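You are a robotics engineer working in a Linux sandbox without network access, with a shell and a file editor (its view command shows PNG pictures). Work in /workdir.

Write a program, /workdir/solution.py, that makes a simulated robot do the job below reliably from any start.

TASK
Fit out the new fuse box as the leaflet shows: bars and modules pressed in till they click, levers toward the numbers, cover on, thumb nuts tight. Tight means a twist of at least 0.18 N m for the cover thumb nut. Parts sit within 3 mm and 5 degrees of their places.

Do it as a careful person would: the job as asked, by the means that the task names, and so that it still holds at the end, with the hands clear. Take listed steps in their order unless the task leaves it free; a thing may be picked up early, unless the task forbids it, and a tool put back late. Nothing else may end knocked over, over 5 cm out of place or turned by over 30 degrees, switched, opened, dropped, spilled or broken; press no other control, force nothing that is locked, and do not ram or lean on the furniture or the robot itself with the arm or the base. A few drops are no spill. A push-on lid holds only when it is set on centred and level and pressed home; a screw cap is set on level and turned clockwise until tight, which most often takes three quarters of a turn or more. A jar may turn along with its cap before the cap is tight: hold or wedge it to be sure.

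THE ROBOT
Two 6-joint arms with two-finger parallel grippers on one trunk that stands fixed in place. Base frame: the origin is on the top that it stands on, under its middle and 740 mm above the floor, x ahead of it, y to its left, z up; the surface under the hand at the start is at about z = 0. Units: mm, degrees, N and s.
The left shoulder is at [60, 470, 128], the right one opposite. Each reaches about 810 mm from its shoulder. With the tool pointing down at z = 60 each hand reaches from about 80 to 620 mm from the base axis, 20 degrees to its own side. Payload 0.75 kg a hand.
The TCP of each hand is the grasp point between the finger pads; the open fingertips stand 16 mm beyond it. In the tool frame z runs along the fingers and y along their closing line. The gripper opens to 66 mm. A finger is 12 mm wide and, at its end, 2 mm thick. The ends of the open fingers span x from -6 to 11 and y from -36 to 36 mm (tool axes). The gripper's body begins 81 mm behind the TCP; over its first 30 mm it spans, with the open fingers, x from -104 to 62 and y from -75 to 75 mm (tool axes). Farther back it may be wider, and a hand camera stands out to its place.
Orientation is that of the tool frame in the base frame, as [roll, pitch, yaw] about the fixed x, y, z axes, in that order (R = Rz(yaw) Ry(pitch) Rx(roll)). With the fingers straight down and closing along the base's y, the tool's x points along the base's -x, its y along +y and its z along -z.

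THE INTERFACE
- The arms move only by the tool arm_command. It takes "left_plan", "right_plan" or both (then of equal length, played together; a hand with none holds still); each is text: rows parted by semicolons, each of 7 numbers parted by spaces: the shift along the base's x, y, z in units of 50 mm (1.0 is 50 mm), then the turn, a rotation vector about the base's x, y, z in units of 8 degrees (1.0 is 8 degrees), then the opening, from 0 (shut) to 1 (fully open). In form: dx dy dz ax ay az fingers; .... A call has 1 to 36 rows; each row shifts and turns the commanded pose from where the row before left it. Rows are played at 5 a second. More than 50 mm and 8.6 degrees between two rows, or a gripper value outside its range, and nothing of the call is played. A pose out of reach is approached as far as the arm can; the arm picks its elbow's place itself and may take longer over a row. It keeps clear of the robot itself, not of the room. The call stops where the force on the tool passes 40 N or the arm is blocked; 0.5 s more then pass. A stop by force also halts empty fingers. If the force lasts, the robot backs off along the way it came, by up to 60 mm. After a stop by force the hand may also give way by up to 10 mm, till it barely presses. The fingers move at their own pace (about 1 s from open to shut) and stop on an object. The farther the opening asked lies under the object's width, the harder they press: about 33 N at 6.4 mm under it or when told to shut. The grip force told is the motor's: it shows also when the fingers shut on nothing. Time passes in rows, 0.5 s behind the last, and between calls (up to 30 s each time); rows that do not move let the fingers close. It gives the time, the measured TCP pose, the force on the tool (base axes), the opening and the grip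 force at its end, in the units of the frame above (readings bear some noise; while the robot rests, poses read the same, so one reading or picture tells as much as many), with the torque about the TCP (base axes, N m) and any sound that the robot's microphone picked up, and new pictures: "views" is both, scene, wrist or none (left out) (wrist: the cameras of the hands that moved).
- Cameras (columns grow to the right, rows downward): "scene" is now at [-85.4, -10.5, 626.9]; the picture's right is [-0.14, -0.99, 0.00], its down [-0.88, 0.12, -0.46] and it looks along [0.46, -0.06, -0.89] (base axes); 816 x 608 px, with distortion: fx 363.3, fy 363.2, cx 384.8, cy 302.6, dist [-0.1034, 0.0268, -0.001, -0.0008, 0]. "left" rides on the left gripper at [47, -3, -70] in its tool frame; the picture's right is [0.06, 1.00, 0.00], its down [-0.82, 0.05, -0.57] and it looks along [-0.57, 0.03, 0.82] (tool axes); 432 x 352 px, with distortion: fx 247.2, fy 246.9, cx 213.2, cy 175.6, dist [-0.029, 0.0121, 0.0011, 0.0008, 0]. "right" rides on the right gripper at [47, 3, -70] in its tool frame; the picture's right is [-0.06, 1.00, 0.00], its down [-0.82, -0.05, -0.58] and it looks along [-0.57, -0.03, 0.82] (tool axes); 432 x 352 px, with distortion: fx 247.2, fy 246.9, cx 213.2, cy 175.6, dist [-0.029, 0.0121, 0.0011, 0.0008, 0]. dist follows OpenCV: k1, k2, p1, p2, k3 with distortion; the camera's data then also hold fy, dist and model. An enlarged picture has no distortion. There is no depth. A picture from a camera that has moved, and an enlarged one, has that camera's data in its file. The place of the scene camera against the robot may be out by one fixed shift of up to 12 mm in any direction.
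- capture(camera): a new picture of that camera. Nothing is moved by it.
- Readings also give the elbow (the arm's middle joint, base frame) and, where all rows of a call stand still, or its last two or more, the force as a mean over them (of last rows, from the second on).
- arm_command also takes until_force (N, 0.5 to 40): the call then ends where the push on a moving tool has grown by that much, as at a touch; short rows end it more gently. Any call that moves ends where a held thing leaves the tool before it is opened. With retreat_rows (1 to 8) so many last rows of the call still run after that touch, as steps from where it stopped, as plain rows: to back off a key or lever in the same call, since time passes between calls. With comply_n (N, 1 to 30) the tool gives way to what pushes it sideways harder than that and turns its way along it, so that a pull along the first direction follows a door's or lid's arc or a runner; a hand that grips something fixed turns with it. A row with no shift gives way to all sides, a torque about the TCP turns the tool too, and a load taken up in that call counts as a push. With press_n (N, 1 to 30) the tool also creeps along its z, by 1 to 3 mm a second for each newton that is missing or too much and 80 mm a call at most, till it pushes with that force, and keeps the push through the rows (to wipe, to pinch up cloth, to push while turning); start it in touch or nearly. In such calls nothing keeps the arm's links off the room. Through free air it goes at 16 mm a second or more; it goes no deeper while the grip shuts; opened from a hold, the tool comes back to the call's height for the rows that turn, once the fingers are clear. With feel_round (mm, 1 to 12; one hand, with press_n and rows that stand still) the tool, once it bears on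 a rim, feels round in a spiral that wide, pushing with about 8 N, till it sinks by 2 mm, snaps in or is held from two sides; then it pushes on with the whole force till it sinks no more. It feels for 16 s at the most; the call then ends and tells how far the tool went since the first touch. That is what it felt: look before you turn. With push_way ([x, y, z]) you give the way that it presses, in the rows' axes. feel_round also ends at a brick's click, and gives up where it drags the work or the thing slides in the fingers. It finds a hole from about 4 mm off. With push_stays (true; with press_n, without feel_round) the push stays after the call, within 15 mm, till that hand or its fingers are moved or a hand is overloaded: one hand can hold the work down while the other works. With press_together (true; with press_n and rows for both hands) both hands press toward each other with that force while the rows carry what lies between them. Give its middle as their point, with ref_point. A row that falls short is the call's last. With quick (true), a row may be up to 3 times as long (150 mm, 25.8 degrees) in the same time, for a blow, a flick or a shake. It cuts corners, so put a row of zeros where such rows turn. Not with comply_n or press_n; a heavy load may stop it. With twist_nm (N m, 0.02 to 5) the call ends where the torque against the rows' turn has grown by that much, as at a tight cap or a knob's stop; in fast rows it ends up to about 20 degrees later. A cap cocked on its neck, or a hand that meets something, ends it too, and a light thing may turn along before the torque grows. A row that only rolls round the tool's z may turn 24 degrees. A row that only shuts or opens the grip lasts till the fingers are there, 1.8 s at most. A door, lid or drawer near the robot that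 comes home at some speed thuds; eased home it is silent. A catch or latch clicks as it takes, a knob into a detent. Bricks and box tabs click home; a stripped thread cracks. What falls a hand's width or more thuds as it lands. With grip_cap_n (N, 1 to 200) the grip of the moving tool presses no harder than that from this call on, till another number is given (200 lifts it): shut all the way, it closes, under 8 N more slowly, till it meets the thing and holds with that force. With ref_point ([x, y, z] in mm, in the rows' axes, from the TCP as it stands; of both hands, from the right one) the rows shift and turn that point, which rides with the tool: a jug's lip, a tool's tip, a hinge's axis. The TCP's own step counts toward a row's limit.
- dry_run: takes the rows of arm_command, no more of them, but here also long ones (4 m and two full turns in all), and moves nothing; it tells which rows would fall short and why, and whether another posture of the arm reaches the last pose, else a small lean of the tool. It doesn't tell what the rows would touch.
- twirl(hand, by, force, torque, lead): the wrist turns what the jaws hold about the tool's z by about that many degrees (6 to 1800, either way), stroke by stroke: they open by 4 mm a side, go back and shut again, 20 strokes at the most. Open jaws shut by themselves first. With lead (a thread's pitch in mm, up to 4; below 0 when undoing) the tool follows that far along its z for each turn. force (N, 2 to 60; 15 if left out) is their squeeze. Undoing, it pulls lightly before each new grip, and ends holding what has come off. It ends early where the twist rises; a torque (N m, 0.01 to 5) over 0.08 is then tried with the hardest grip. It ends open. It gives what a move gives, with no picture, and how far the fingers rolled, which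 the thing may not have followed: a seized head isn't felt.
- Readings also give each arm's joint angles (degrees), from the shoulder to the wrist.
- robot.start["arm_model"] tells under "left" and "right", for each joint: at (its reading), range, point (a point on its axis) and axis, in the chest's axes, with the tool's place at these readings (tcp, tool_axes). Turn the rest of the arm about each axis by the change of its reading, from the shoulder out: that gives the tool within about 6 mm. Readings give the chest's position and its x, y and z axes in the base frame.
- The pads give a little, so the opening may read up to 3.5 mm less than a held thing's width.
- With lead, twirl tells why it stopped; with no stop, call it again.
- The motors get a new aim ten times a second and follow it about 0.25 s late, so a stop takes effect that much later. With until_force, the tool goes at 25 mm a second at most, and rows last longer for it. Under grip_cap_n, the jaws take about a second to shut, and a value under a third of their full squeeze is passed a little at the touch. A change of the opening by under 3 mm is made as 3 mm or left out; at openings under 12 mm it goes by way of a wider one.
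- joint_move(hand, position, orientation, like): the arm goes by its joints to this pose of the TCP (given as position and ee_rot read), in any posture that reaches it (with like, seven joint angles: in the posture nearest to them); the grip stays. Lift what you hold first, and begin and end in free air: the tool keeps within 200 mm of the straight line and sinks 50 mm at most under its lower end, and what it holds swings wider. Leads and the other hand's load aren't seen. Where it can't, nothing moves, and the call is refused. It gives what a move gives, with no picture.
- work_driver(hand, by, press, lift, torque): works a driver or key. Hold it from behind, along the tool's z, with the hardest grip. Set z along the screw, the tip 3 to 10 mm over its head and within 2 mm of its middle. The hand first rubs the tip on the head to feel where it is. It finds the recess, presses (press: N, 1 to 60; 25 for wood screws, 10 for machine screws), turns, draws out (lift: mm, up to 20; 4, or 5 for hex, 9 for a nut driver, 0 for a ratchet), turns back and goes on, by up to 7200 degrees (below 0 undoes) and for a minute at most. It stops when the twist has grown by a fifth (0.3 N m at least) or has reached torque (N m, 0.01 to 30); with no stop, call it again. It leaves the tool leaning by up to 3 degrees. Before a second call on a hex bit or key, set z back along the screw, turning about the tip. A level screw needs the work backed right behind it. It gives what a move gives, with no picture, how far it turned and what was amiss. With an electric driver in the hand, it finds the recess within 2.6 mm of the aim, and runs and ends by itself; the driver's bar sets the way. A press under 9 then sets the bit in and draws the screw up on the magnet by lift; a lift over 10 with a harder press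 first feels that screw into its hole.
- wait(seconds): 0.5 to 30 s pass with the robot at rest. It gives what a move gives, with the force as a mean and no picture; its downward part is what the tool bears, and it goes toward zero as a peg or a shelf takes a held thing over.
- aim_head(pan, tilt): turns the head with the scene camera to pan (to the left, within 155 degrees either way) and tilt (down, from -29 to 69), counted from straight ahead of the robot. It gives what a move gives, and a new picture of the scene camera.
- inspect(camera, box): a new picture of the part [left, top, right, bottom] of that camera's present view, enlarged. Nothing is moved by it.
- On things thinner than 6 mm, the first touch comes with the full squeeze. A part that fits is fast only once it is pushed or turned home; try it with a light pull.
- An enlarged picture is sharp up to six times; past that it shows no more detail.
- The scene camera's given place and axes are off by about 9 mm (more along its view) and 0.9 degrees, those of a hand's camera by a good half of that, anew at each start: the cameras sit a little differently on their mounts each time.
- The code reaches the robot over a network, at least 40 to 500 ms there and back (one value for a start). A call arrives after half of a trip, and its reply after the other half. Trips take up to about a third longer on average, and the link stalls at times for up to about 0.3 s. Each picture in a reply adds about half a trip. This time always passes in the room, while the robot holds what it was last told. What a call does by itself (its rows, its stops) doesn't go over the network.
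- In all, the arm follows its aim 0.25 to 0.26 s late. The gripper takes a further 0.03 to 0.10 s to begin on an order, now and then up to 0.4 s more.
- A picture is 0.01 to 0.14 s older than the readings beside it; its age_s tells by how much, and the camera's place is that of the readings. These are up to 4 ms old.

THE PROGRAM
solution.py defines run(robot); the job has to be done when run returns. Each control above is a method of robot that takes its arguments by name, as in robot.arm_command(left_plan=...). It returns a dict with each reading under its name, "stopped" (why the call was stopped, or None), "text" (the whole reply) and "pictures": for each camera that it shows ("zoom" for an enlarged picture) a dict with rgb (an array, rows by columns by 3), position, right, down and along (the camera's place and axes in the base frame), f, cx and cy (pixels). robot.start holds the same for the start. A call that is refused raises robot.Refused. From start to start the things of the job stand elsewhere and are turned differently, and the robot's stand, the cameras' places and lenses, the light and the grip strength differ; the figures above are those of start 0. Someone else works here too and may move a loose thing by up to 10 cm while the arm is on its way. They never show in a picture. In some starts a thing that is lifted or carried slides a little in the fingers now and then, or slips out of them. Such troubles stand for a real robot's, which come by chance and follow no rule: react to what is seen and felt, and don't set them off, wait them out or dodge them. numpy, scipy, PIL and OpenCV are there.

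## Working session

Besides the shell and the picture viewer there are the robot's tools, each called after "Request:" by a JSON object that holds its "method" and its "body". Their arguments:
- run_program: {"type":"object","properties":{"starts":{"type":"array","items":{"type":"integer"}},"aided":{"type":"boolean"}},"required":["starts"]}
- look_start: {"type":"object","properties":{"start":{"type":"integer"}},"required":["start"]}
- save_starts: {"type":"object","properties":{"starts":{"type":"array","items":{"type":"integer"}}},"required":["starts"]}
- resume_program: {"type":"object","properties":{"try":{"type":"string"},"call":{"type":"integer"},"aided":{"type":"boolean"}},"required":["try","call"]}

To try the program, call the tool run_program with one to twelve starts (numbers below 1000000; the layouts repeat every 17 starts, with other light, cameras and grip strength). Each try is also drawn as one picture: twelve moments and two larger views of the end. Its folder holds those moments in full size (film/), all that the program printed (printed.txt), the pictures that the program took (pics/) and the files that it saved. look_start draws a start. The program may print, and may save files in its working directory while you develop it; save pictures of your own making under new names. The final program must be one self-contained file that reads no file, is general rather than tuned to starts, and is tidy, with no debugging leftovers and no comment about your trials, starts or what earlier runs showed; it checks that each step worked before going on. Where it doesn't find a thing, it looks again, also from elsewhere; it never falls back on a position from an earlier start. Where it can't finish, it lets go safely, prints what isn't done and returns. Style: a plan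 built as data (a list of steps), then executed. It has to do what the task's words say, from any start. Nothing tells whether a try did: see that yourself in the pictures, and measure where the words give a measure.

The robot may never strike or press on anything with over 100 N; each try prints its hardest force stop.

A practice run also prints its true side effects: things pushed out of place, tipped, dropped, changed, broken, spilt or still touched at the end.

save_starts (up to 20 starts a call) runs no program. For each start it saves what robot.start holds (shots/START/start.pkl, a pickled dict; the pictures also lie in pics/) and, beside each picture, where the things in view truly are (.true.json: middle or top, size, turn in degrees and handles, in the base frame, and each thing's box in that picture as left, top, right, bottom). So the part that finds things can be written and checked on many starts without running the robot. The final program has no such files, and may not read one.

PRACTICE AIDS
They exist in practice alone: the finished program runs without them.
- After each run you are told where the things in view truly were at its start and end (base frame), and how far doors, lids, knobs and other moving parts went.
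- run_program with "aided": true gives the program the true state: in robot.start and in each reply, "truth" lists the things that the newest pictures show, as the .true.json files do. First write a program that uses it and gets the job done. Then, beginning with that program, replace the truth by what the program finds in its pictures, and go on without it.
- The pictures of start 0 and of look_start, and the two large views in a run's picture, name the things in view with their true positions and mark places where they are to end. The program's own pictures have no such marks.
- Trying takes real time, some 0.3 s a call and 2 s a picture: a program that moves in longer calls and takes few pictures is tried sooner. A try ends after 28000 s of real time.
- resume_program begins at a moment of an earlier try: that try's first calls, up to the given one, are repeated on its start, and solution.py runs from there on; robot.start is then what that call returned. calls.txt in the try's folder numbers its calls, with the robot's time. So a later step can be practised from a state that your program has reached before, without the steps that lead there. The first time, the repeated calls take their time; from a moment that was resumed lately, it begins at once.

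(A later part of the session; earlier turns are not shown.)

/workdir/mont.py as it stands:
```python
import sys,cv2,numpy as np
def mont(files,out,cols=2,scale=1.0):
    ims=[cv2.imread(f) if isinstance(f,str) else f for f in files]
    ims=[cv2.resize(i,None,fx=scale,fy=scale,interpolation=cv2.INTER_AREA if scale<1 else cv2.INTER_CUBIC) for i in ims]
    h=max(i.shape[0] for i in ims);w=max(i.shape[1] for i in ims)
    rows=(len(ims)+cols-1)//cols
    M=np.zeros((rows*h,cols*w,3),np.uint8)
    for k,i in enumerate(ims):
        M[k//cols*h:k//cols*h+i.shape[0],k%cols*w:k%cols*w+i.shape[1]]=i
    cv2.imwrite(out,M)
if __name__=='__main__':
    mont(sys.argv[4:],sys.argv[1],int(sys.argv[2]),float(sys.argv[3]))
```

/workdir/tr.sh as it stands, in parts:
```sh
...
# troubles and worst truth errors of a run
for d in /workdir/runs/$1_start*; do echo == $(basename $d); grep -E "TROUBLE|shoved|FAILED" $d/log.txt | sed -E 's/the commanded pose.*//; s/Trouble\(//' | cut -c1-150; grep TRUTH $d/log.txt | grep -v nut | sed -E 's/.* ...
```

```bash
cd /workdir && ls runs/045_start153/pics/*.png | sed 's/.*\///' | sort -n | tail -3; ls runs/045_start153/pics/ | grep png | sort -n | awk -F_ '$1>=740 && $1<=830' | tr '\n' ' '; cat > /tmp/m1.py <<'E'
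import sys,cv2,glob,numpy as np,os
sys.path.insert(0,'/workdir')
from mont import mont
def sheet(run,nums,out,cols=5,w=400):
    ims=[]
    for n in nums:
        for f in sorted(glob.glob(f'/workdir/runs/{run}/pics/{n:03d}_*.png')):
            i=cv2.imread(f);i=cv2.resize(i,(w,int(w*i.shape[0]/i.shape[1])),interpolation=cv2.INTER_AREA)
            cv2.putText(i,str(n),(5,18),0,0.6,(0,0,255),2);ims.append(i)
    mont(ims,out,cols,1.0);print(len(ims))
if __name__=='__main__':
    nums=eval(sys.argv[2]);sheet(sys.argv[1],nums,sys.argv[3],int(sys.argv[4]) if len(sys.argv)>4 else 5,int(sys.argv[5]) if len(sys.argv)>5 else 400)
E
cp /tmp/m1.py sheet.py; python sheet.py 045_start153 "range(755,826)" view/a.png 6 330
```

```text
1373_zoom.png
1378_zoom.png
1385_zoom.png
743_zoom.png 747_zoom.png 749_zoom.png 752_zoom.png 754_zoom.png 756_zoom.png 758_zoom.png 760_zoom.png 767_zoom.png 770_zoom.png 772_zoom.png 774_zoom.png 776_zoom.png 778_zoom.png 780_zoom.png 782_zoom.png 785_zoom.png 787_zoom.png 789_zoom.png 791_zoom.png 794_zoom.png 797_zoom.png 800_zoom.png 804_zoom.png 808_zoom.png 810_zoom.png 812_zoom.png 815_zoom.png 817_zoom.png 819_zoom.png 821_zoom.png 823_zoom.png 825_zoom.png 828_zoom.png 830_zoom.png 28
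```

View /workdir/view/a.png

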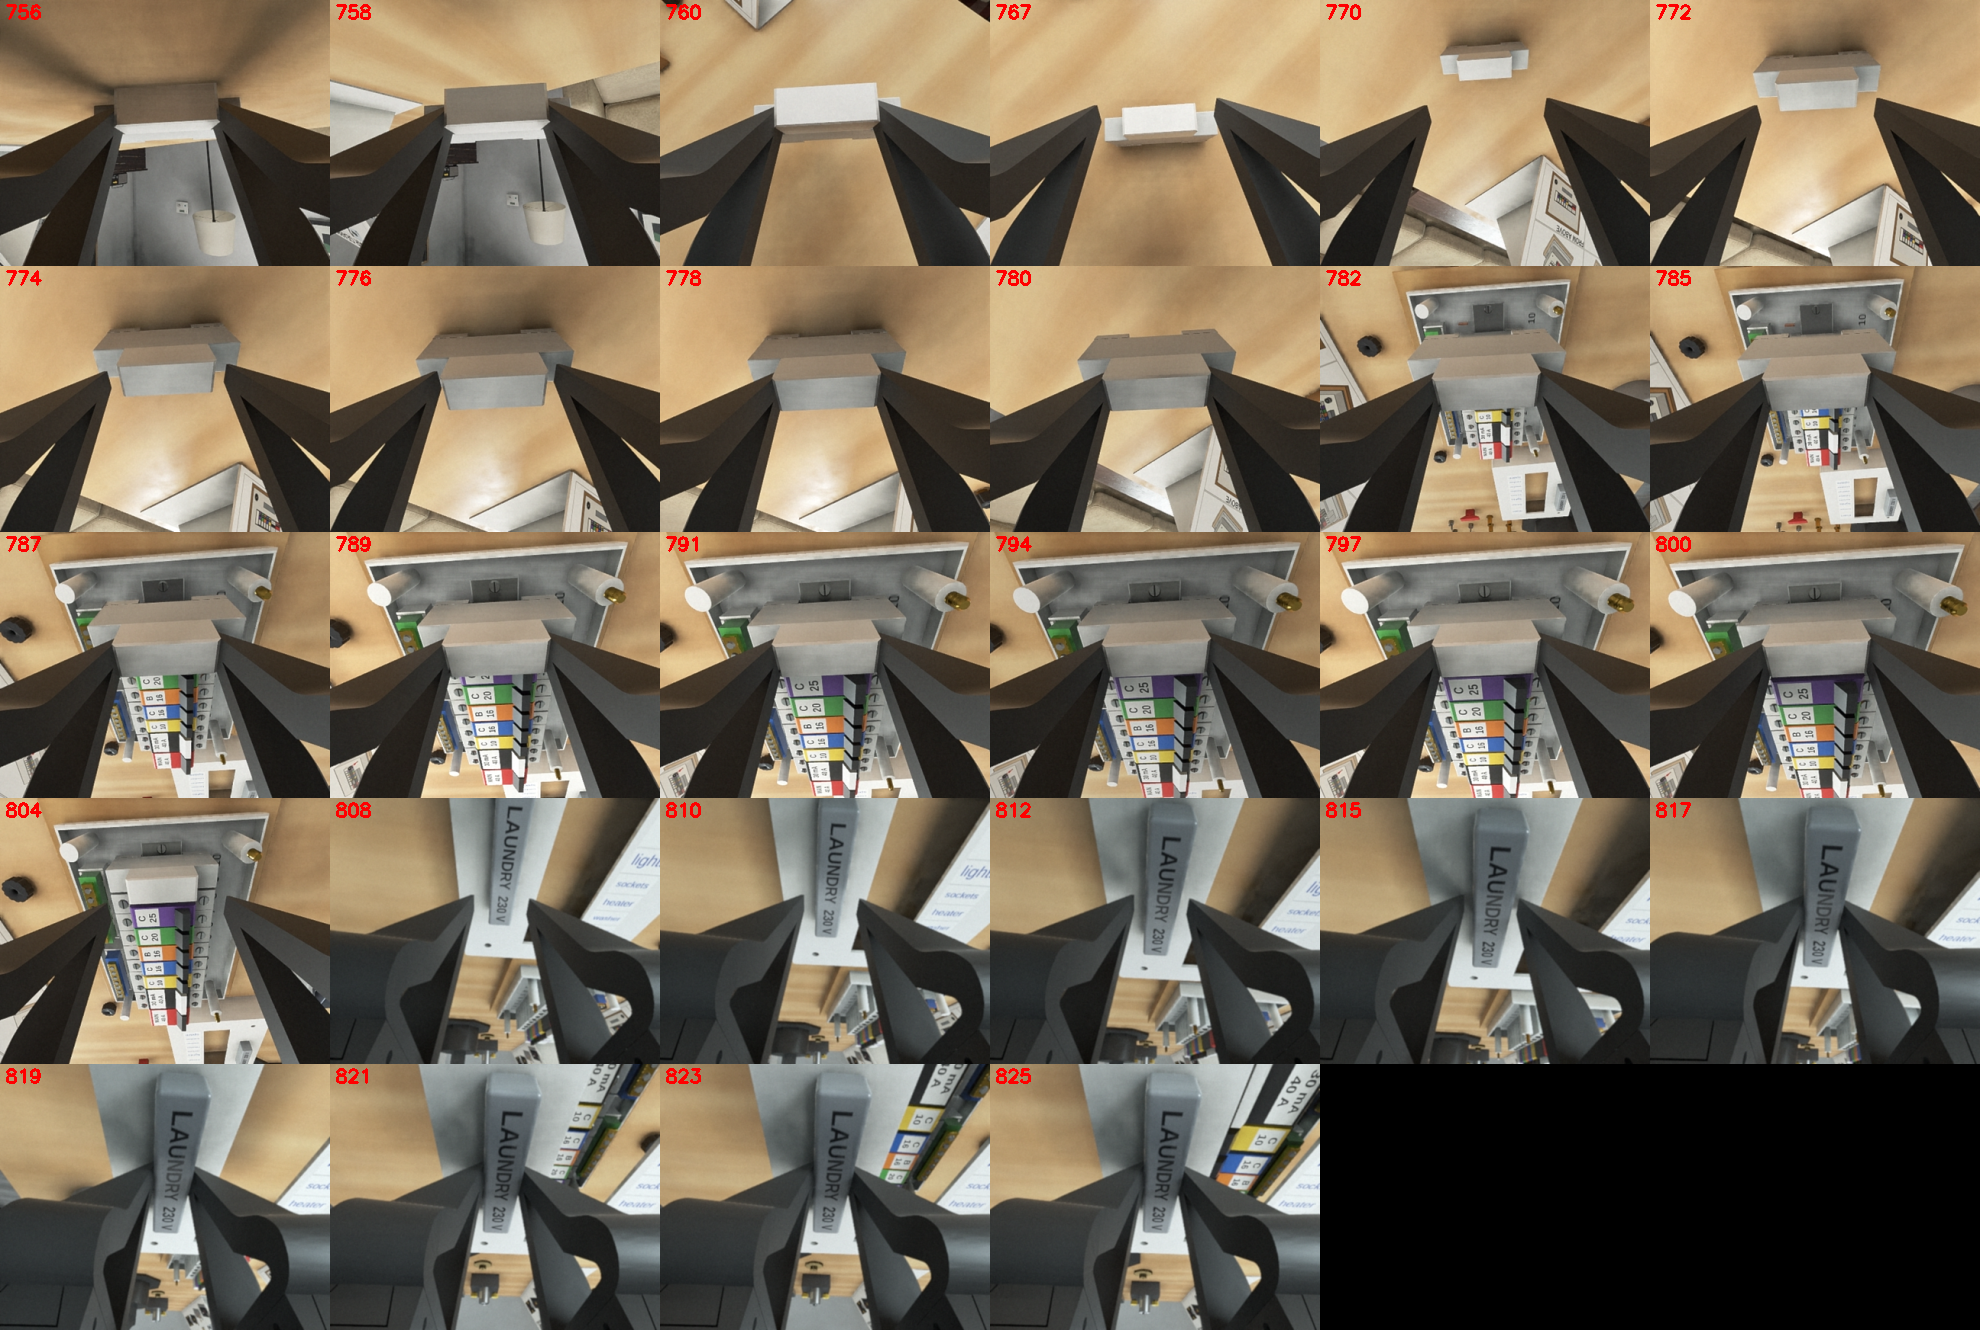

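```bash
cd /workdir && python sheet.py 045_start153 "range(826,895)" view/a.png 6 330;  python sheet.py 045_start153 "range(1000,1075)" view/b.png 6 330
```

```text
31
34
```

View /workdir/view/a.png

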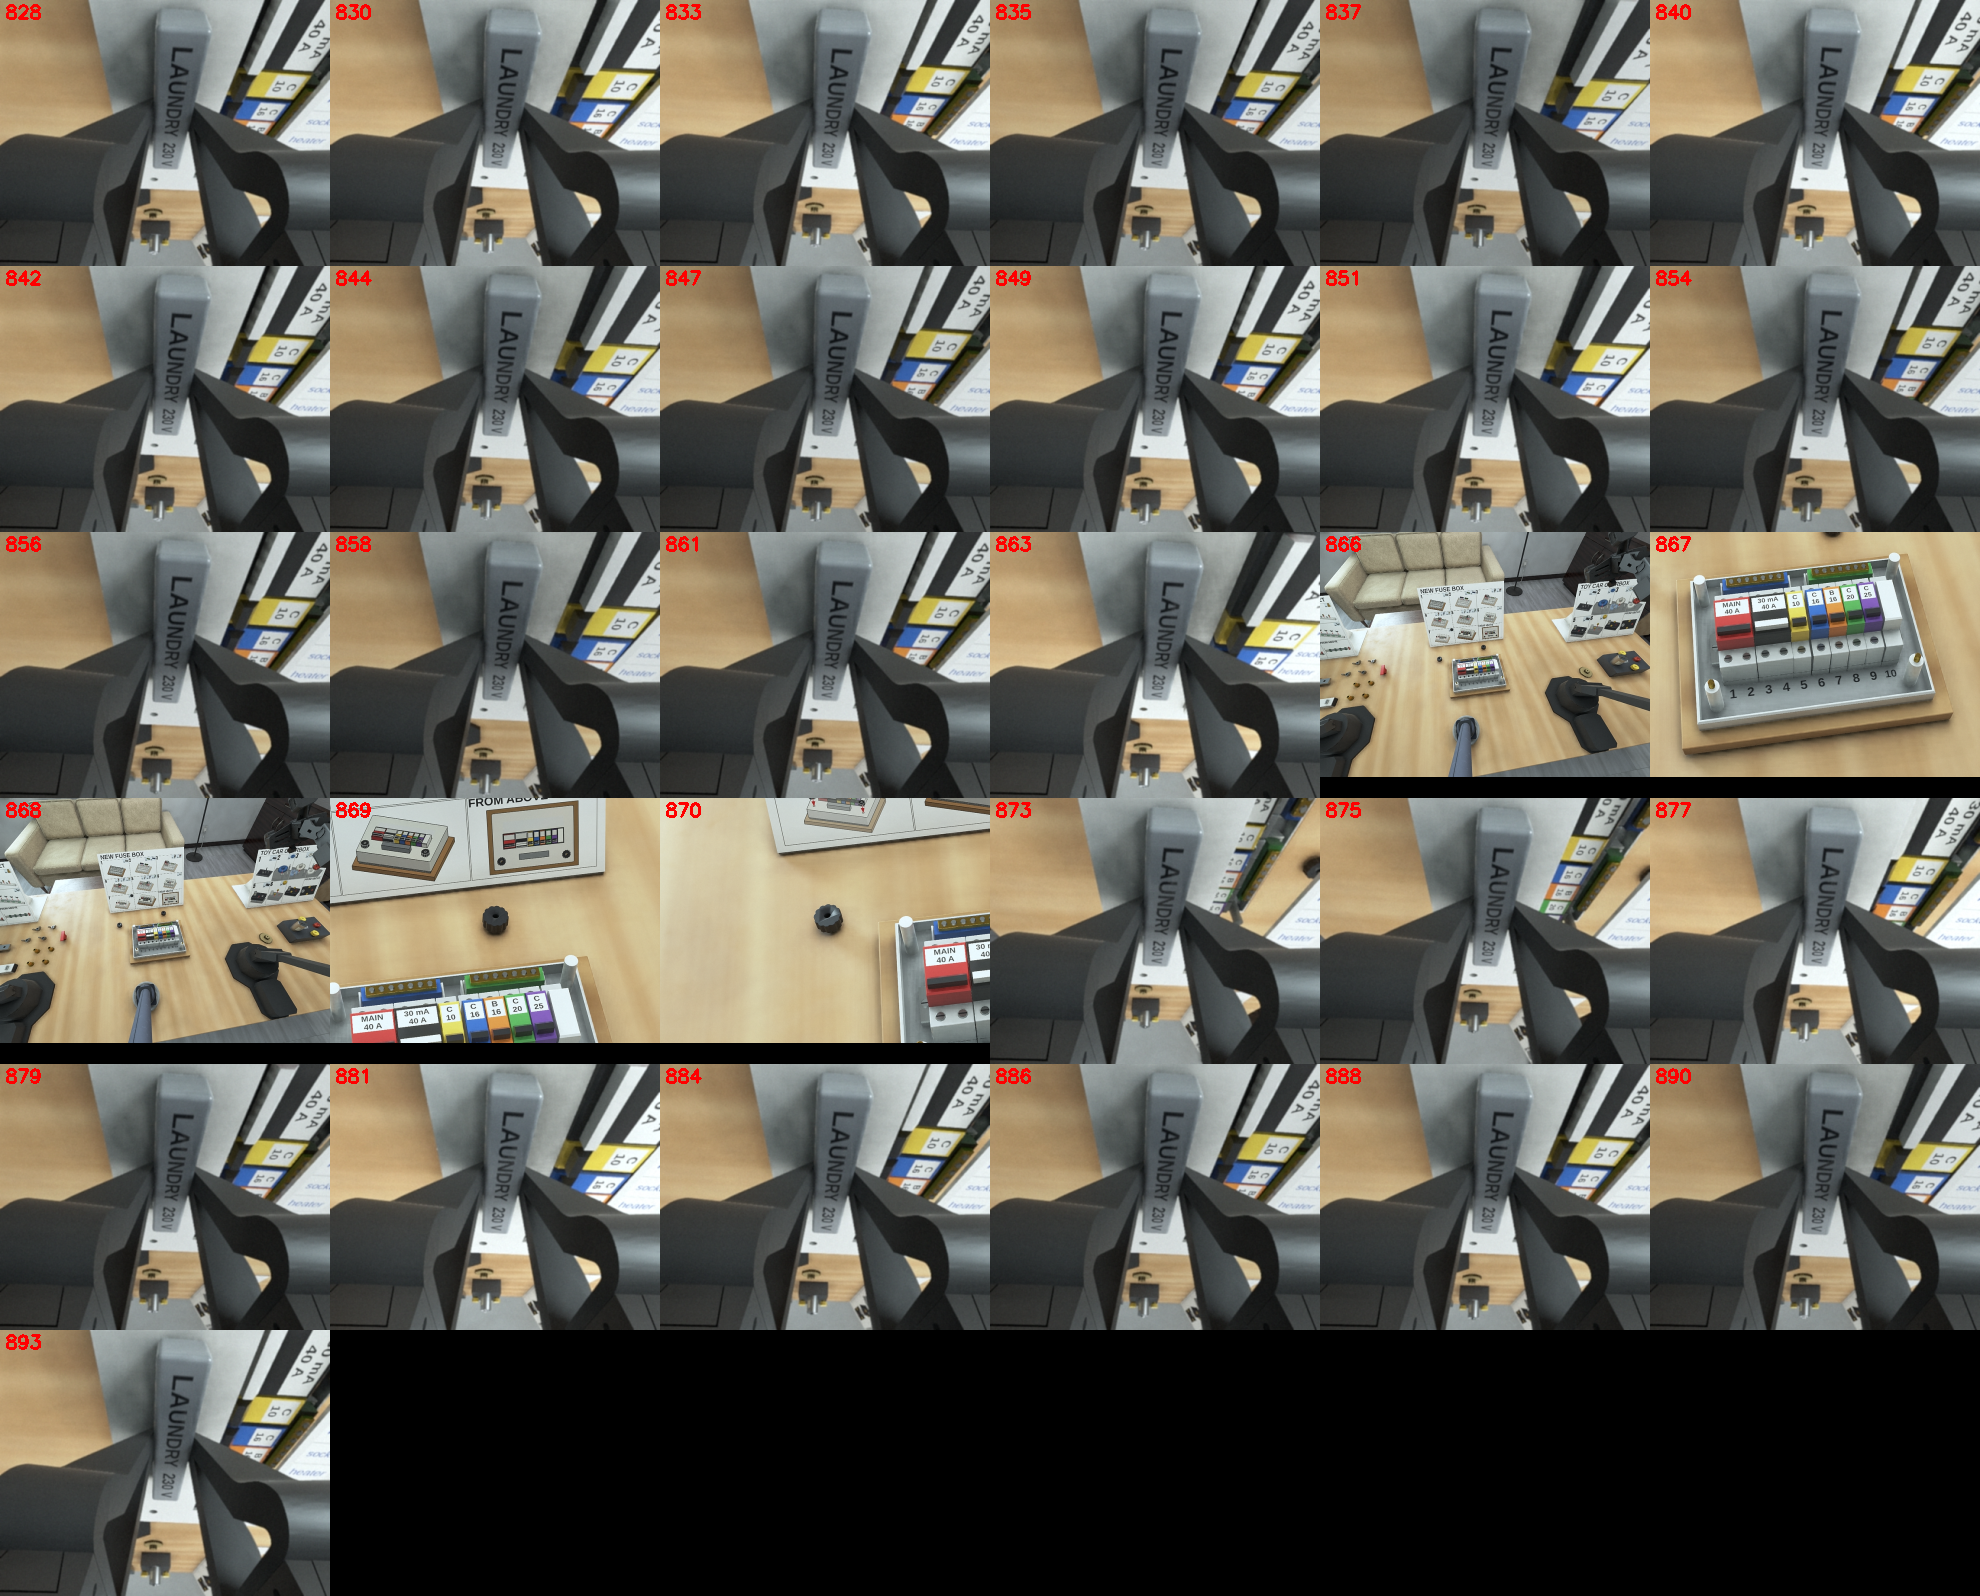

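View /workdir/view/b.png

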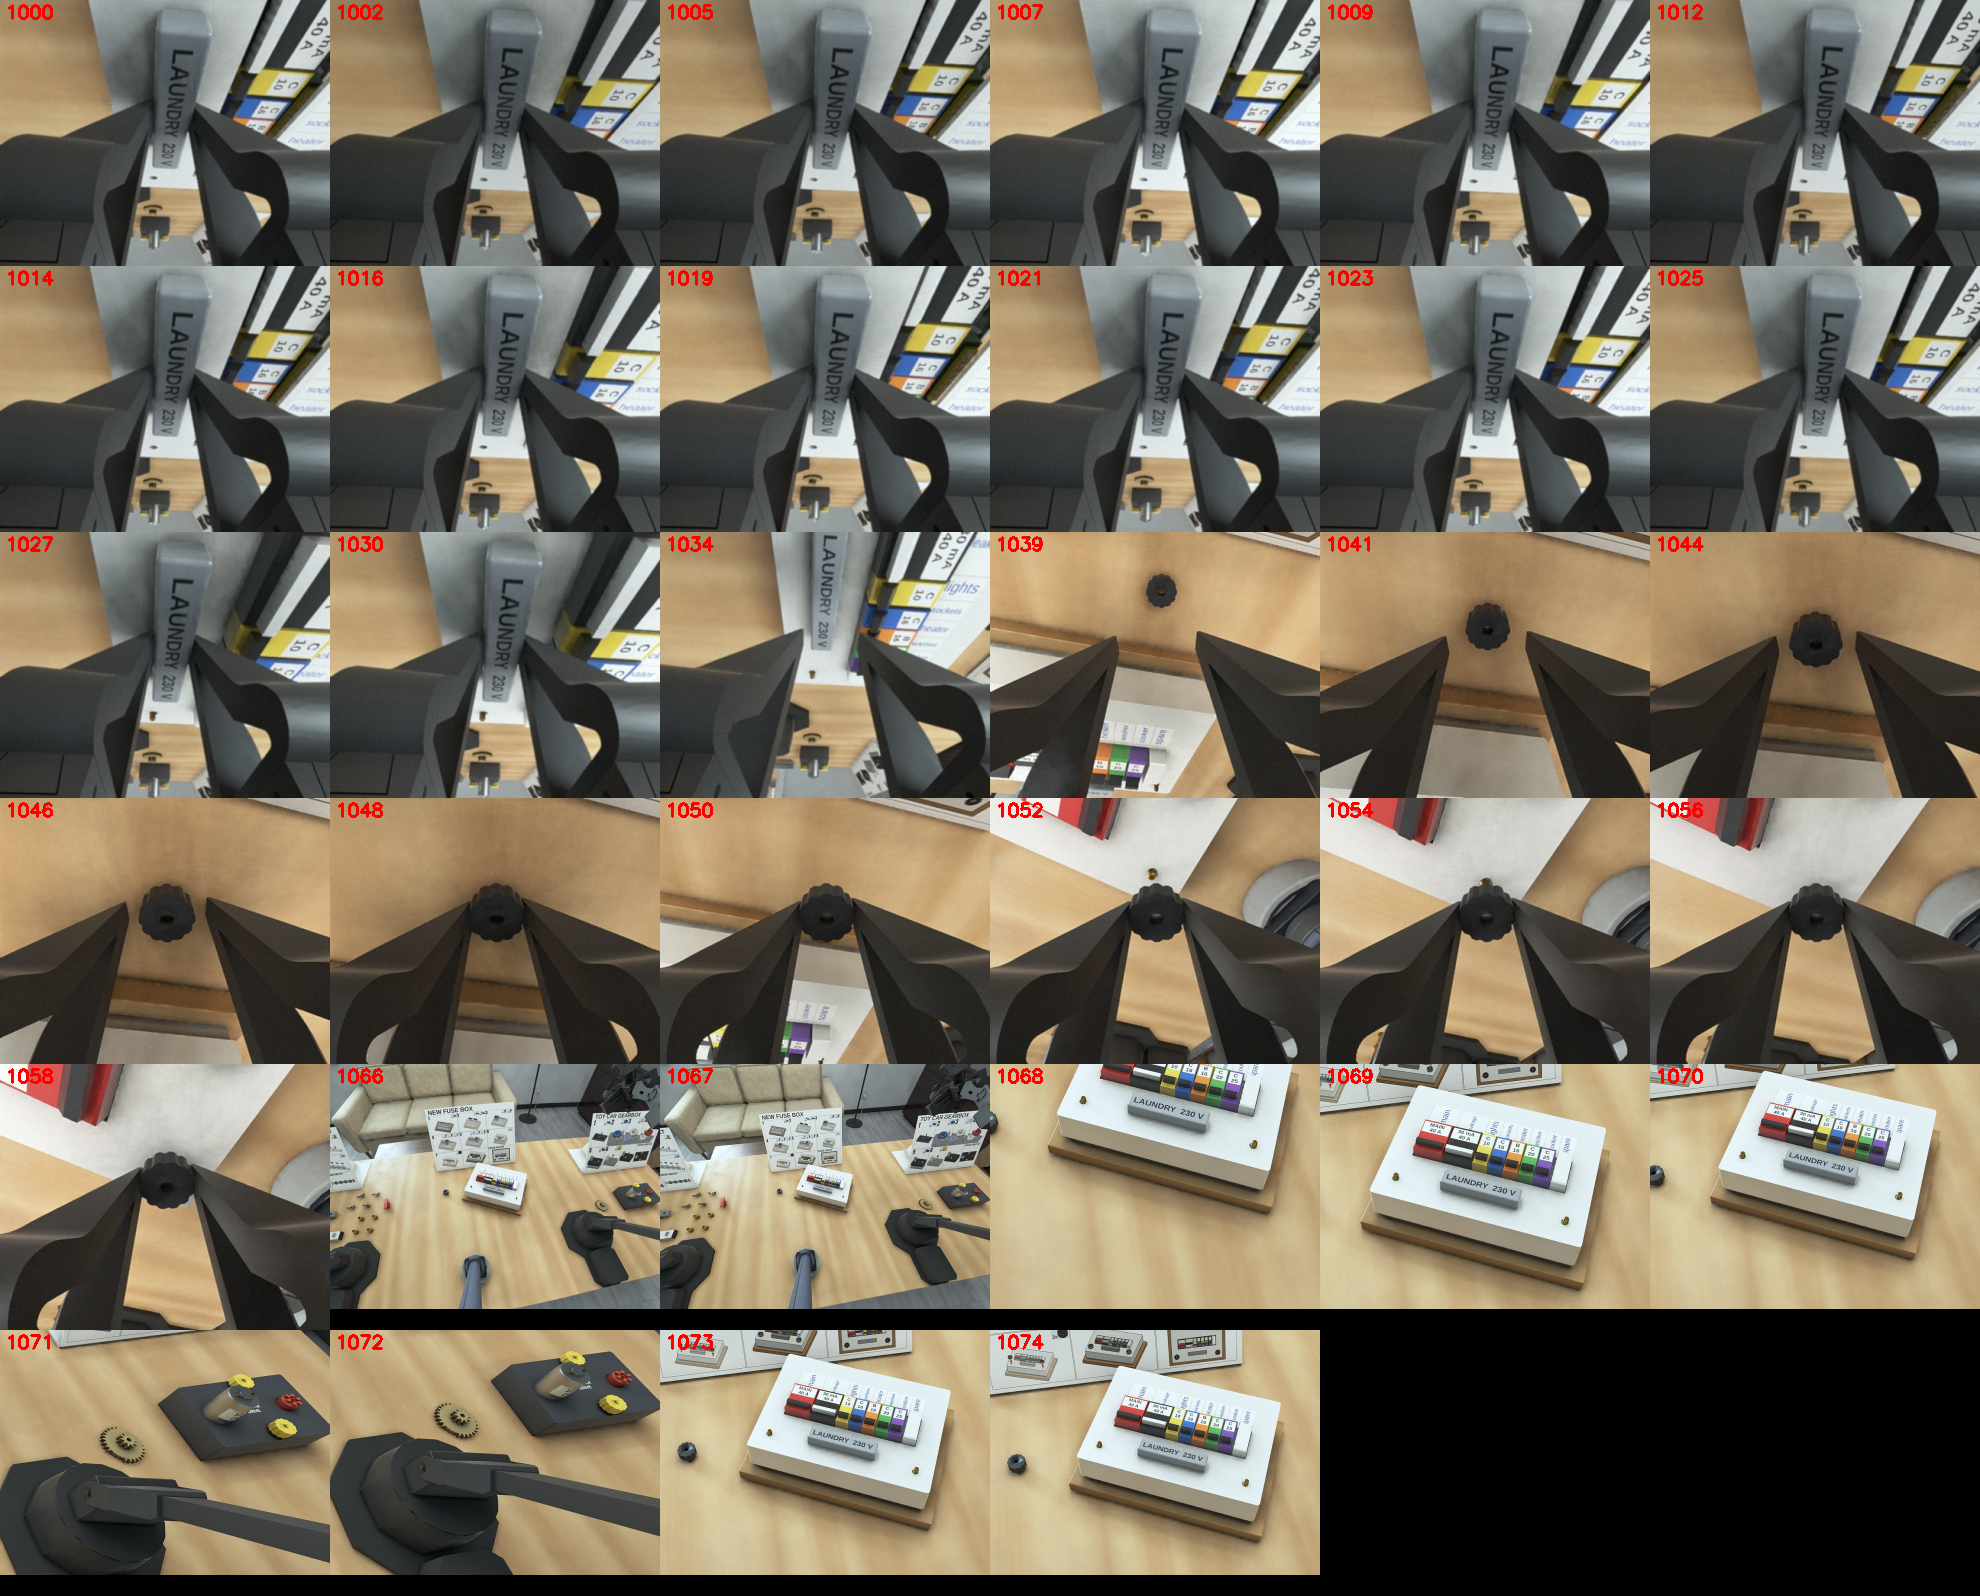

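```bash
cd /workdir && grep -n aim_ runs/045_start155/calls.txt | head -12; awk '$2>1480 && $2<1650' runs/045_start155/calls.txt | awk '{printf "%s:%s:%s ", $1,$2,substr($4,1,3)} END{print ""}' | fold -w 220; ls runs/045_start155/pics | grep scene.png | sort -n | head -12 | tr '\n' ' '; ls runs/045_start153/film
```

```text
41:41 58.9 s aim_head
43:43 62.4 s aim_head
45:45 65.5 s aim_head
107:107 201.2 s aim_head
109:109 204.6 s aim_head
111:111 207.8 s aim_head
1017:1017 1645.5 s aim_head
1036:1036 1665.1 s aim_head
1057:1057 1703.7 s aim_head
1078:1078 1725.8 s aim_head
1097:1097 1744.3 s aim_head
1112:1112 1772.7 s aim_head
907:1480.4:arm 908:1480.7:ins 909:1481.2:ins 910:1482.8:arm 911:1484.4:arm 912:1494.9:arm 913:1496.7:arm 914:1503.9:arm 915:1504.2:ins 916:1505.8:arm 917:1507.2:arm 918:1508.6:arm 919:1508.9:ins 920:1510.5:arm 921:1511.9
:arm 922:1513.2:arm 923:1514.6:arm 924:1514.9:ins 925:1516.5:arm 926:1517.9:arm 927:1519.4:arm 928:1520.7:arm 929:1521.0:ins 930:1522.7:arm 931:1524.5:arm 932:1525.8:arm 933:1527.2:arm 934:1528.6:arm 935:1529.6:arm 936:1
529.9:ins 937:1531.3:arm 938:1537.3:arm 939:1542.8:arm 940:1543.0:ins 941:1545.6:arm 942:1545.8:ins 943:1547.5:arm 944:1549.0:arm 945:1549.2:ins 946:1550.9:arm 947:1552.3:arm 948:1552.6:ins 949:1554.3:arm 950:1554.6:ins 
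951:1556.2:arm 952:1556.5:ins 953:1560.2:arm 954:1560.5:ins 955:1563.0:arm 956:1564.4:arm 957:1566.2:arm 958:1567.4:arm 959:1568.8:arm 960:1570.2:arm 961:1571.2:arm 962:1571.5:ins 963:1573.0:arm 964:1577.3:arm 965:1577.6
:ins 966:1580.2:arm 967:1581.5:arm 968:1581.8:ins 969:1583.7:arm 970:1585.1:arm 971:1585.4:ins 972:1587.0:arm 973:1587.4:ins 974:1589.2:arm 975:1589.5:ins 976:1591.4:arm 977:1591.7:ins 978:1595.7:arm 979:1596.0:ins 980:1
598.3:arm 981:1598.6:ins 982:1600.3:arm 983:1600.6:ins 984:1602.3:arm 985:1602.6:ins 986:1604.9:arm 987:1605.2:ins 988:1606.8:arm 989:1608.2:arm 990:1612.4:arm 991:1612.8:ins 992:1613.2:ins 993:1618.1:arm 994:1620.0:arm 
995:1622.2:arm 996:1622.5:ins 997:1622.9:ins 998:1624.5:ins 999:1625.1:ins 1000:1625.8:ins 1001:1626.5:ins 1002:1628.0:ins 1003:1628.7:ins 1004:1629.4:ins 1005:1630.0:ins 1006:1631.7:ins 1007:1632.3:ins 1008:1633.0:ins 1
009:1633.7:ins 1010:1634.3:ins 1011:1635.0:ins 1012:1635.6:ins 1013:1636.3:ins 1014:1638.0:ins 1015:1639.6:ins 1016:1641.5:ins 1017:1645.5:aim 1018:1646.0:ins 1019:1646.7:ins 1020:1647.3:ins 1021:1648.0:ins 1022:1649.3:i
ns 1023:1649.9:ins 
000_scene.png 050_scene.png 052_scene.png 054_scene.png 131_scene.png 133_scene.png 135_scene.png 1078_scene.png 1097_scene.png 1118_scene.png 1139_scene.png 1158_scene.png 00_0s.png
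01_45s.png
02_122s.png
03_175s.png
04_294s.png
05_570s.png
06_701s.png
07_969s.png
08_1092s.png
09_1200s.png
10_1647s.png
11_1805s.png
```

```bash
cd /workdir && python sheet.py 045_start155 "range(997,1059)" view/a.png 6 330
```

```text
23
```

View /workdir/view/a.png

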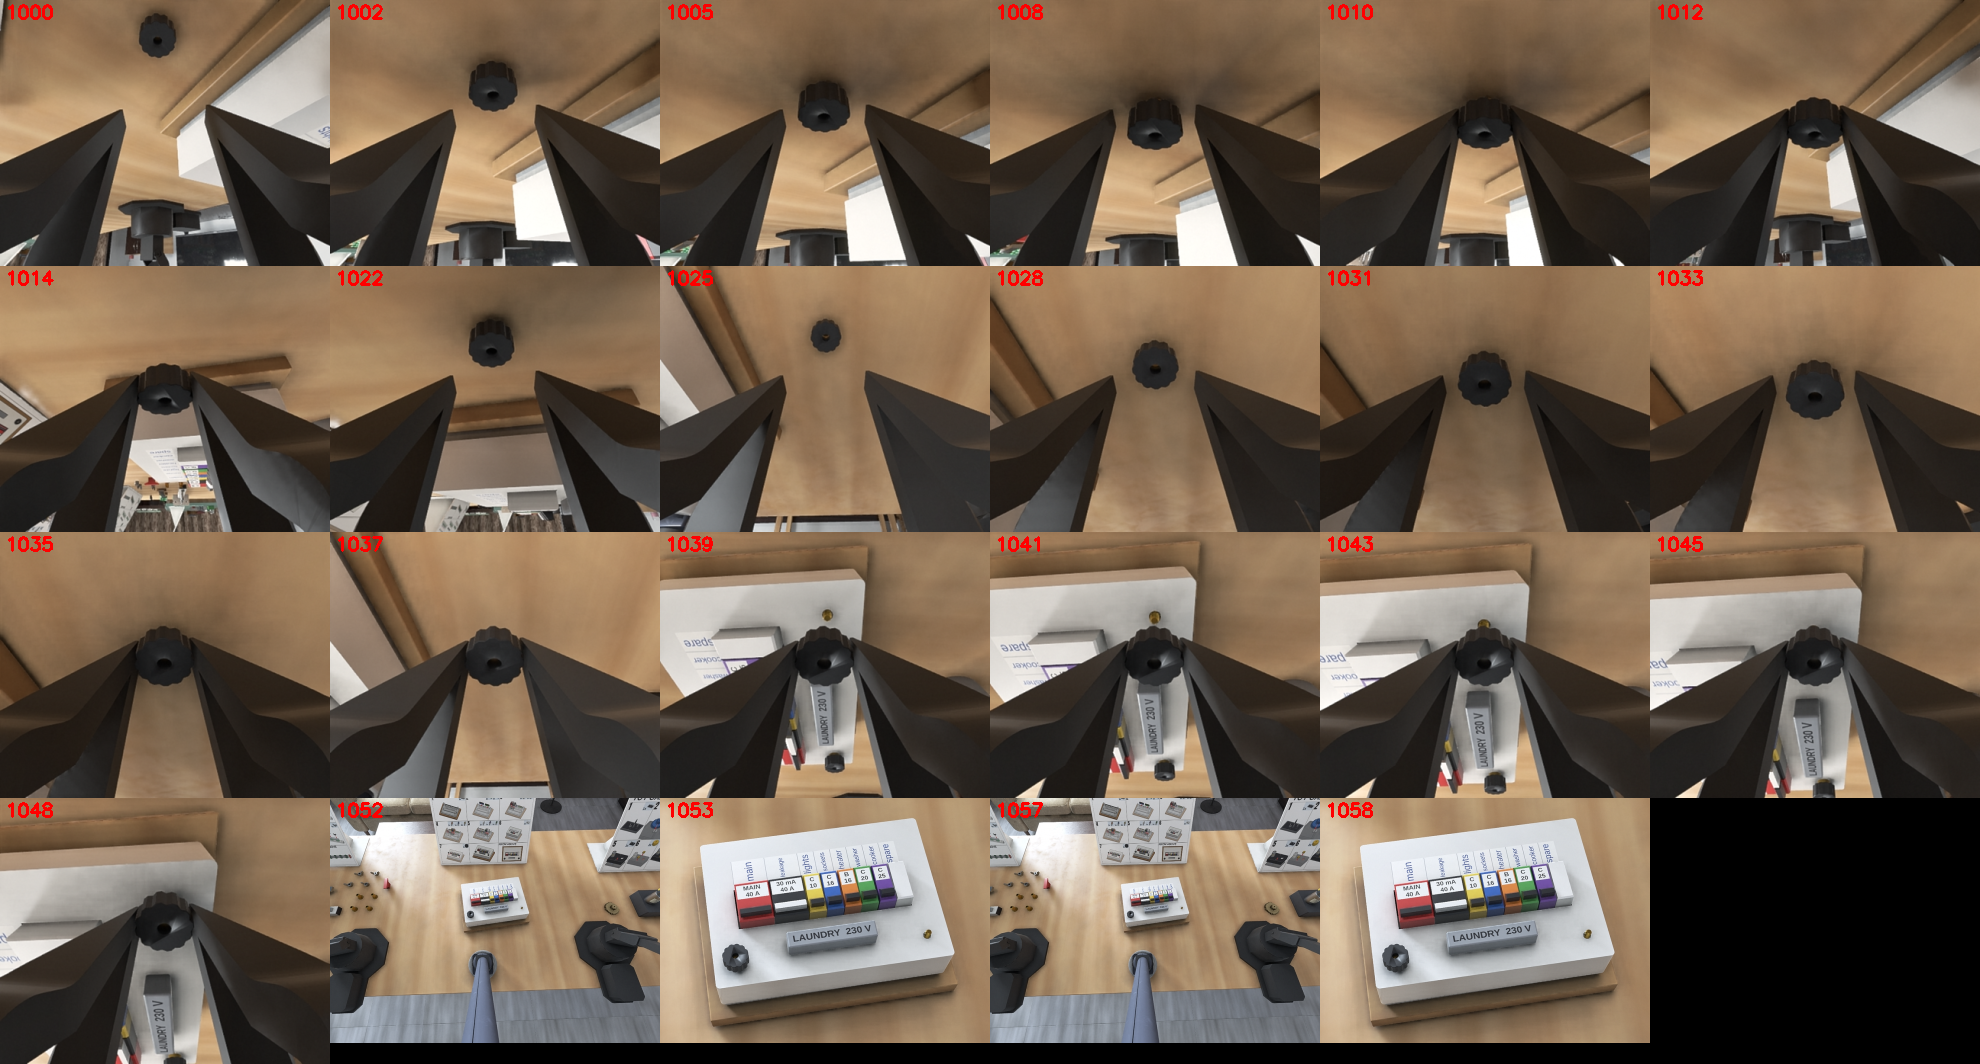

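```bash
cd /workdir && cat src/e_arm.py; sed -n '/^class Fastening/,/^PLAN/p' src/c_parts.py
```

```text
# ---------------------------------------------------------------------------
# An arm: its soft joints, the errors of its readings and its camera
# ---------------------------------------------------------------------------

ROW_SHIFT, ROW_TURN, MOST_ROWS = 45.0, 8.2, 36
TUCKED = np.array([0.0, -15.0, 80.0, 0.0, 105.0, 0.0])
STIFFNESS = np.array([3.0, 6.0, 5.0, 2.0, 2.0, 1.0])  # N m per degree


def friction(q):
    """How far each joint trails its aim."""
    return np.array([0.125, 0.0016 * wrist_reach(q), 0.35, 0.13, 0.19, 0.12])


def sag(q):
    """How far each joint hangs beyond its aim."""
    return np.array([0, 0.0023 * wrist_reach(q), 0.5 * np.sin(np.radians(q[1] + q[2])), 0, 0, 0])


def steps_between(a, b, step=ROW_SHIFT, angle=ROW_TURN):
    """Evenly spaced poses after a, up to b."""
    change = difference(b, a)
    count = int(np.ceil(max(size(change[:3]) / step, size(change[3:]) / angle, 1e-6)))
    return moved(a, np.arange(1, count + 1)[:, None] / count * change)


def joint_steps(shoulder, corners, step=36.0, angle=7.2):
    """Joint angles along straight lines between the corners, evenly spaced in the tool's motion."""
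    fine = np.vstack([np.linspace(a, b, 24, endpoint=False) for a, b in zip(corners, corners[1:])] + [corners[-1]])
    poses = tool_pose(shoulder, fine)
    change = difference(poses[1:], poses[:-1])
    effort = np.r_[0, np.cumsum(np.maximum(size(change[:, :3]) / step, size(change[:, 3:]) / angle) + 1e-6)]
    marks = np.linspace(0, effort[-1], int(np.ceil(effort[-1])) + 1)[1:]
    return np.column_stack([np.interp(marks, effort, joint) for joint in fine.T])


class Arm:
    """Poses and joint angles are the true ones, as far as they are known, unless they are called `read`."""

    def __init__(self, robot, hand):
        self.robot, self.hand, self.reply = robot, hand, robot.start
        self.side, self.drift = 1 if hand == "left" else -1, np.zeros(3)
        self.read_mount = inverse(self.read_pose) @ camera_pose(robot.start["pictures"][hand])
        self.offsets, self.shoulder, self.mount = np.zeros(6), SHOULDERS[hand], self.read_mount
        self.opening, self.lead = FULL_OPENING, np.zeros(6)
        self.load, self.caught = None, False

    @property
    def read_pose(self):
        rotation = Rotation.from_euler("xyz", self.reply[self.hand + "_ee_rot"], degrees=True)
        return pose(self.reply[self.hand + "_position"] + self.drift, rotation.as_matrix())

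    @property
    def joints(self):
        return joints_for(SHOULDERS[self.hand], self.read_pose) + self.offsets

    @property
    def tool(self):
        return tool_pose(self.shoulder, self.joints)

    @property
    def width(self):
        return self.reply[self.hand + "_gripper_width"]

    @property
    def holds(self):
        return abs(self.width - self.load.grip.width + 1) < 4.5

    def take(self, reply):
        """Keeps the readings and minds any click. After a stop the aim is the measured pose."""
        self.reply = reply
        self.caught |= any(line.startswith("heard") and ("snap" in line or "click" in line)
                           for line in reply["text"].splitlines())
        if reply["stopped"]:
            self.lead = sag(self.joints)
        return reply

    def aim(self, q, lead):
        return tool_pose(SHOULDERS[self.hand], q - self.offsets + lead - sag(q))

    def rows(self, aims):
        """Rows from the present aim through others."""
        corners = [self.aim(self.joints, self.lead), *aims]
        poses = np.vstack([corners[:1]] + [steps_between(a, b) for a, b in zip(corners, corners[1:])])
        steps = difference(poses[1:], poses[:-1]) / (50, 50, 50, 8, 8, 8)
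        return self.still(len(steps)) + np.c_[steps, np.zeros(len(steps))]

    def still(self, count):
        return np.tile([0, 0, 0, 0, 0, 0, self.opening / FULL_OPENING], (count, 1))

    def play(self, rows, **options):
        for first in range(0, len(rows), MOST_ROWS):
            plan = {self.hand + "_plan": as_text(rows[first:first + MOST_ROWS])}
            if self.take(self.robot.arm_command(**plan, **options))["stopped"]:
                break
        return self.reply

    def follow(self, path, rest=1, touching=False, **options):
        """Goes through a list of joint angles. Each joint's aim leads it by as much as friction holds it back."""
        if joint_margin(path).min() < -8:
            raise Trouble("the place is out of reach")
        last, lead, aims = self.joints, self.lead, []
        for q in path:
            moving = np.abs(q - last) > 0.06
            lead, last = np.where(moving, np.sign(q - last) * friction(q), lead), np.where(moving, q, last)
            aims.append(self.aim(last, lead))
        if not self.play(np.vstack([self.rows(aims), self.still(rest)]), **options)["stopped"]:
            self.lead = lead + (last - self.joints) * (1.0 if touching else 0.4)
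        elif not touching:
            raise Trouble(f"the {self.hand} arm was stopped ({self.reply['stopped']})")
        return self.reply

    def glide(self, *poses, step=25.0, **options):
        """Goes in straight lines through the poses."""
        corners = [self.tool, *poses]
        line = np.vstack([steps_between(a, b, step, 6.0) for a, b in zip(corners, corners[1:])])
        return self.follow(joints_for(self.shoulder, line), **options)

    def reach(self, T, within):
        """Goes straight to a pose nearby, till the fingers' ends are that near it."""
        for _ in range(4):
            off = apply(self.tool, FINGER_END) - apply(T, FINGER_END)
            if size(off * (1, 1, 0.6)) < within and size(difference(T, self.tool)[3:]) < 0.9:
                break
            self.glide(T, rest=2, step=15)
            if size(difference(T, self.tool)[:3]) > 4 and self.reply[self.hand + "_force"][2] > 9:
                raise Trouble("something is in the fingers' way")

    def bear(self, point, force, shares):
        """Bears straight down at a point, reaching the force by these shares of the change, a row each."""
        q = self.joints
        frames = joint_frames(self.shoulder, q)
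        torques = np.array([T[:3, axis] @ np.cross(point - T[:3, 3], (0, 0, -1)) / 1000
                            for T, axis in zip(frames, JOINT_AXES)])
        lead = np.sign(torques) * friction(q) * (0, 1, 1, 0, 0, 0) * min(force / 4, 1) + force * torques / STIFFNESS
        aims = [self.aim(q, self.lead + share * (lead - self.lead)) for share in shares]
        if not self.play(self.rows(aims))["stopped"]:
            self.lead = lead + q - self.joints

    def press(self, point, force):
        """Presses straight down at a point for a moment and eases off again."""
        self.bear(point, force, (0.25, 0.5, 0.75, 1, 1))
        self.bear(point, 1.0, (0.5, 1))

    def set_opening(self, opening, **options):
        self.opening = min(opening, FULL_OPENING)
        return self.play(self.still(2), **options)

    def would_see(self, tools, point):
        """For each pose of the tool, whether the point would lie well within the hand's picture."""
        seen = apply(inverse(tools @ self.mount), point[None])[:, 0]
        return size(seen[:, :2]) < 0.55 * seen[:, 2]

    def look(self):
        """A view from the hand's camera, and the joint angles read with it. Later readings are matched to it."""
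        height, width = self.robot.start["pictures"][self.hand]["rgb"].shape[:2]
        picture = self.robot.inspect(camera=self.hand, box=[0, 0, width, height])["pictures"]["zoom"]
        stated = camera_pose(picture) @ inverse(self.read_mount)
        self.drift = np.clip(self.drift + stated[:3, 3] - self.read_pose[:3, 3], -2.5, 2.5)
        read = joints_for(SHOULDERS[self.hand], stated)
        return View(picture, tool_pose(self.shoulder, read + self.offsets) @ self.mount), read


def as_text(rows):
    return ";".join(" ".join(f"{value:.5f}" for value in row) for row in rows)
class Fastening:
    """How a part comes home. The heights count from its seat."""
    action: str
    over: float  # it passes over the other parts
    stages: tuple  # it is lined up
    guided: float  # it is within its guides
    resting: float  # it bears on its catch, seat or thread
    beside: float = 0.0  # how far aside it comes down, to keep off a neighbour
    dodge: float = 0.0  # how far it moves toward an end that has come down on something
    stroke: int = 0  # how far it is turned with each grip, given room


CLIP = Fastening("click_in", 50, (24, 12), 4.0, 3.0)
FIRST_ON_RAIL = Fastening("click_in", 60, (28, 15), 7.5, 5.0)
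NEXT_ON_RAIL = Fastening("click_in", 82, (32, 15), 7.5, 5.0, beside=6.0)
LAY_ON = Fastening("lay_on", 60, (36, 23), 5.0, 0.0, dodge=1.2)
SCREW_ON = Fastening("screw_on", 35, (22, 15), 7.0, 5.5, stroke=180)
PITCH, TWIST = 1.0, 0.25


@dataclass(eq=False)
class Step:
    """One part of the leaflet: its seat on the base, and how it is fastened there."""
    name: str
    kind: Kind
    seat: np.ndarray
    fastening: Fastening

    def within_guides(self, T):
        """Whether the part, at this pose on the base, only has to be fastened."""
        off = min(difference(T, self.seat @ turn(2, np.array(self.kind.symmetries, float))), key=size)
        return size(off[:2]) < 3.5 and off[2] < self.fastening.guided + 1 and size(off[3:]) < 18


def slot(first, last=None):
    return shift(((first + (last or first)) / 2 - 5.5) * SLOT_PITCH, 0, FLOOR)


PLAN = [
```

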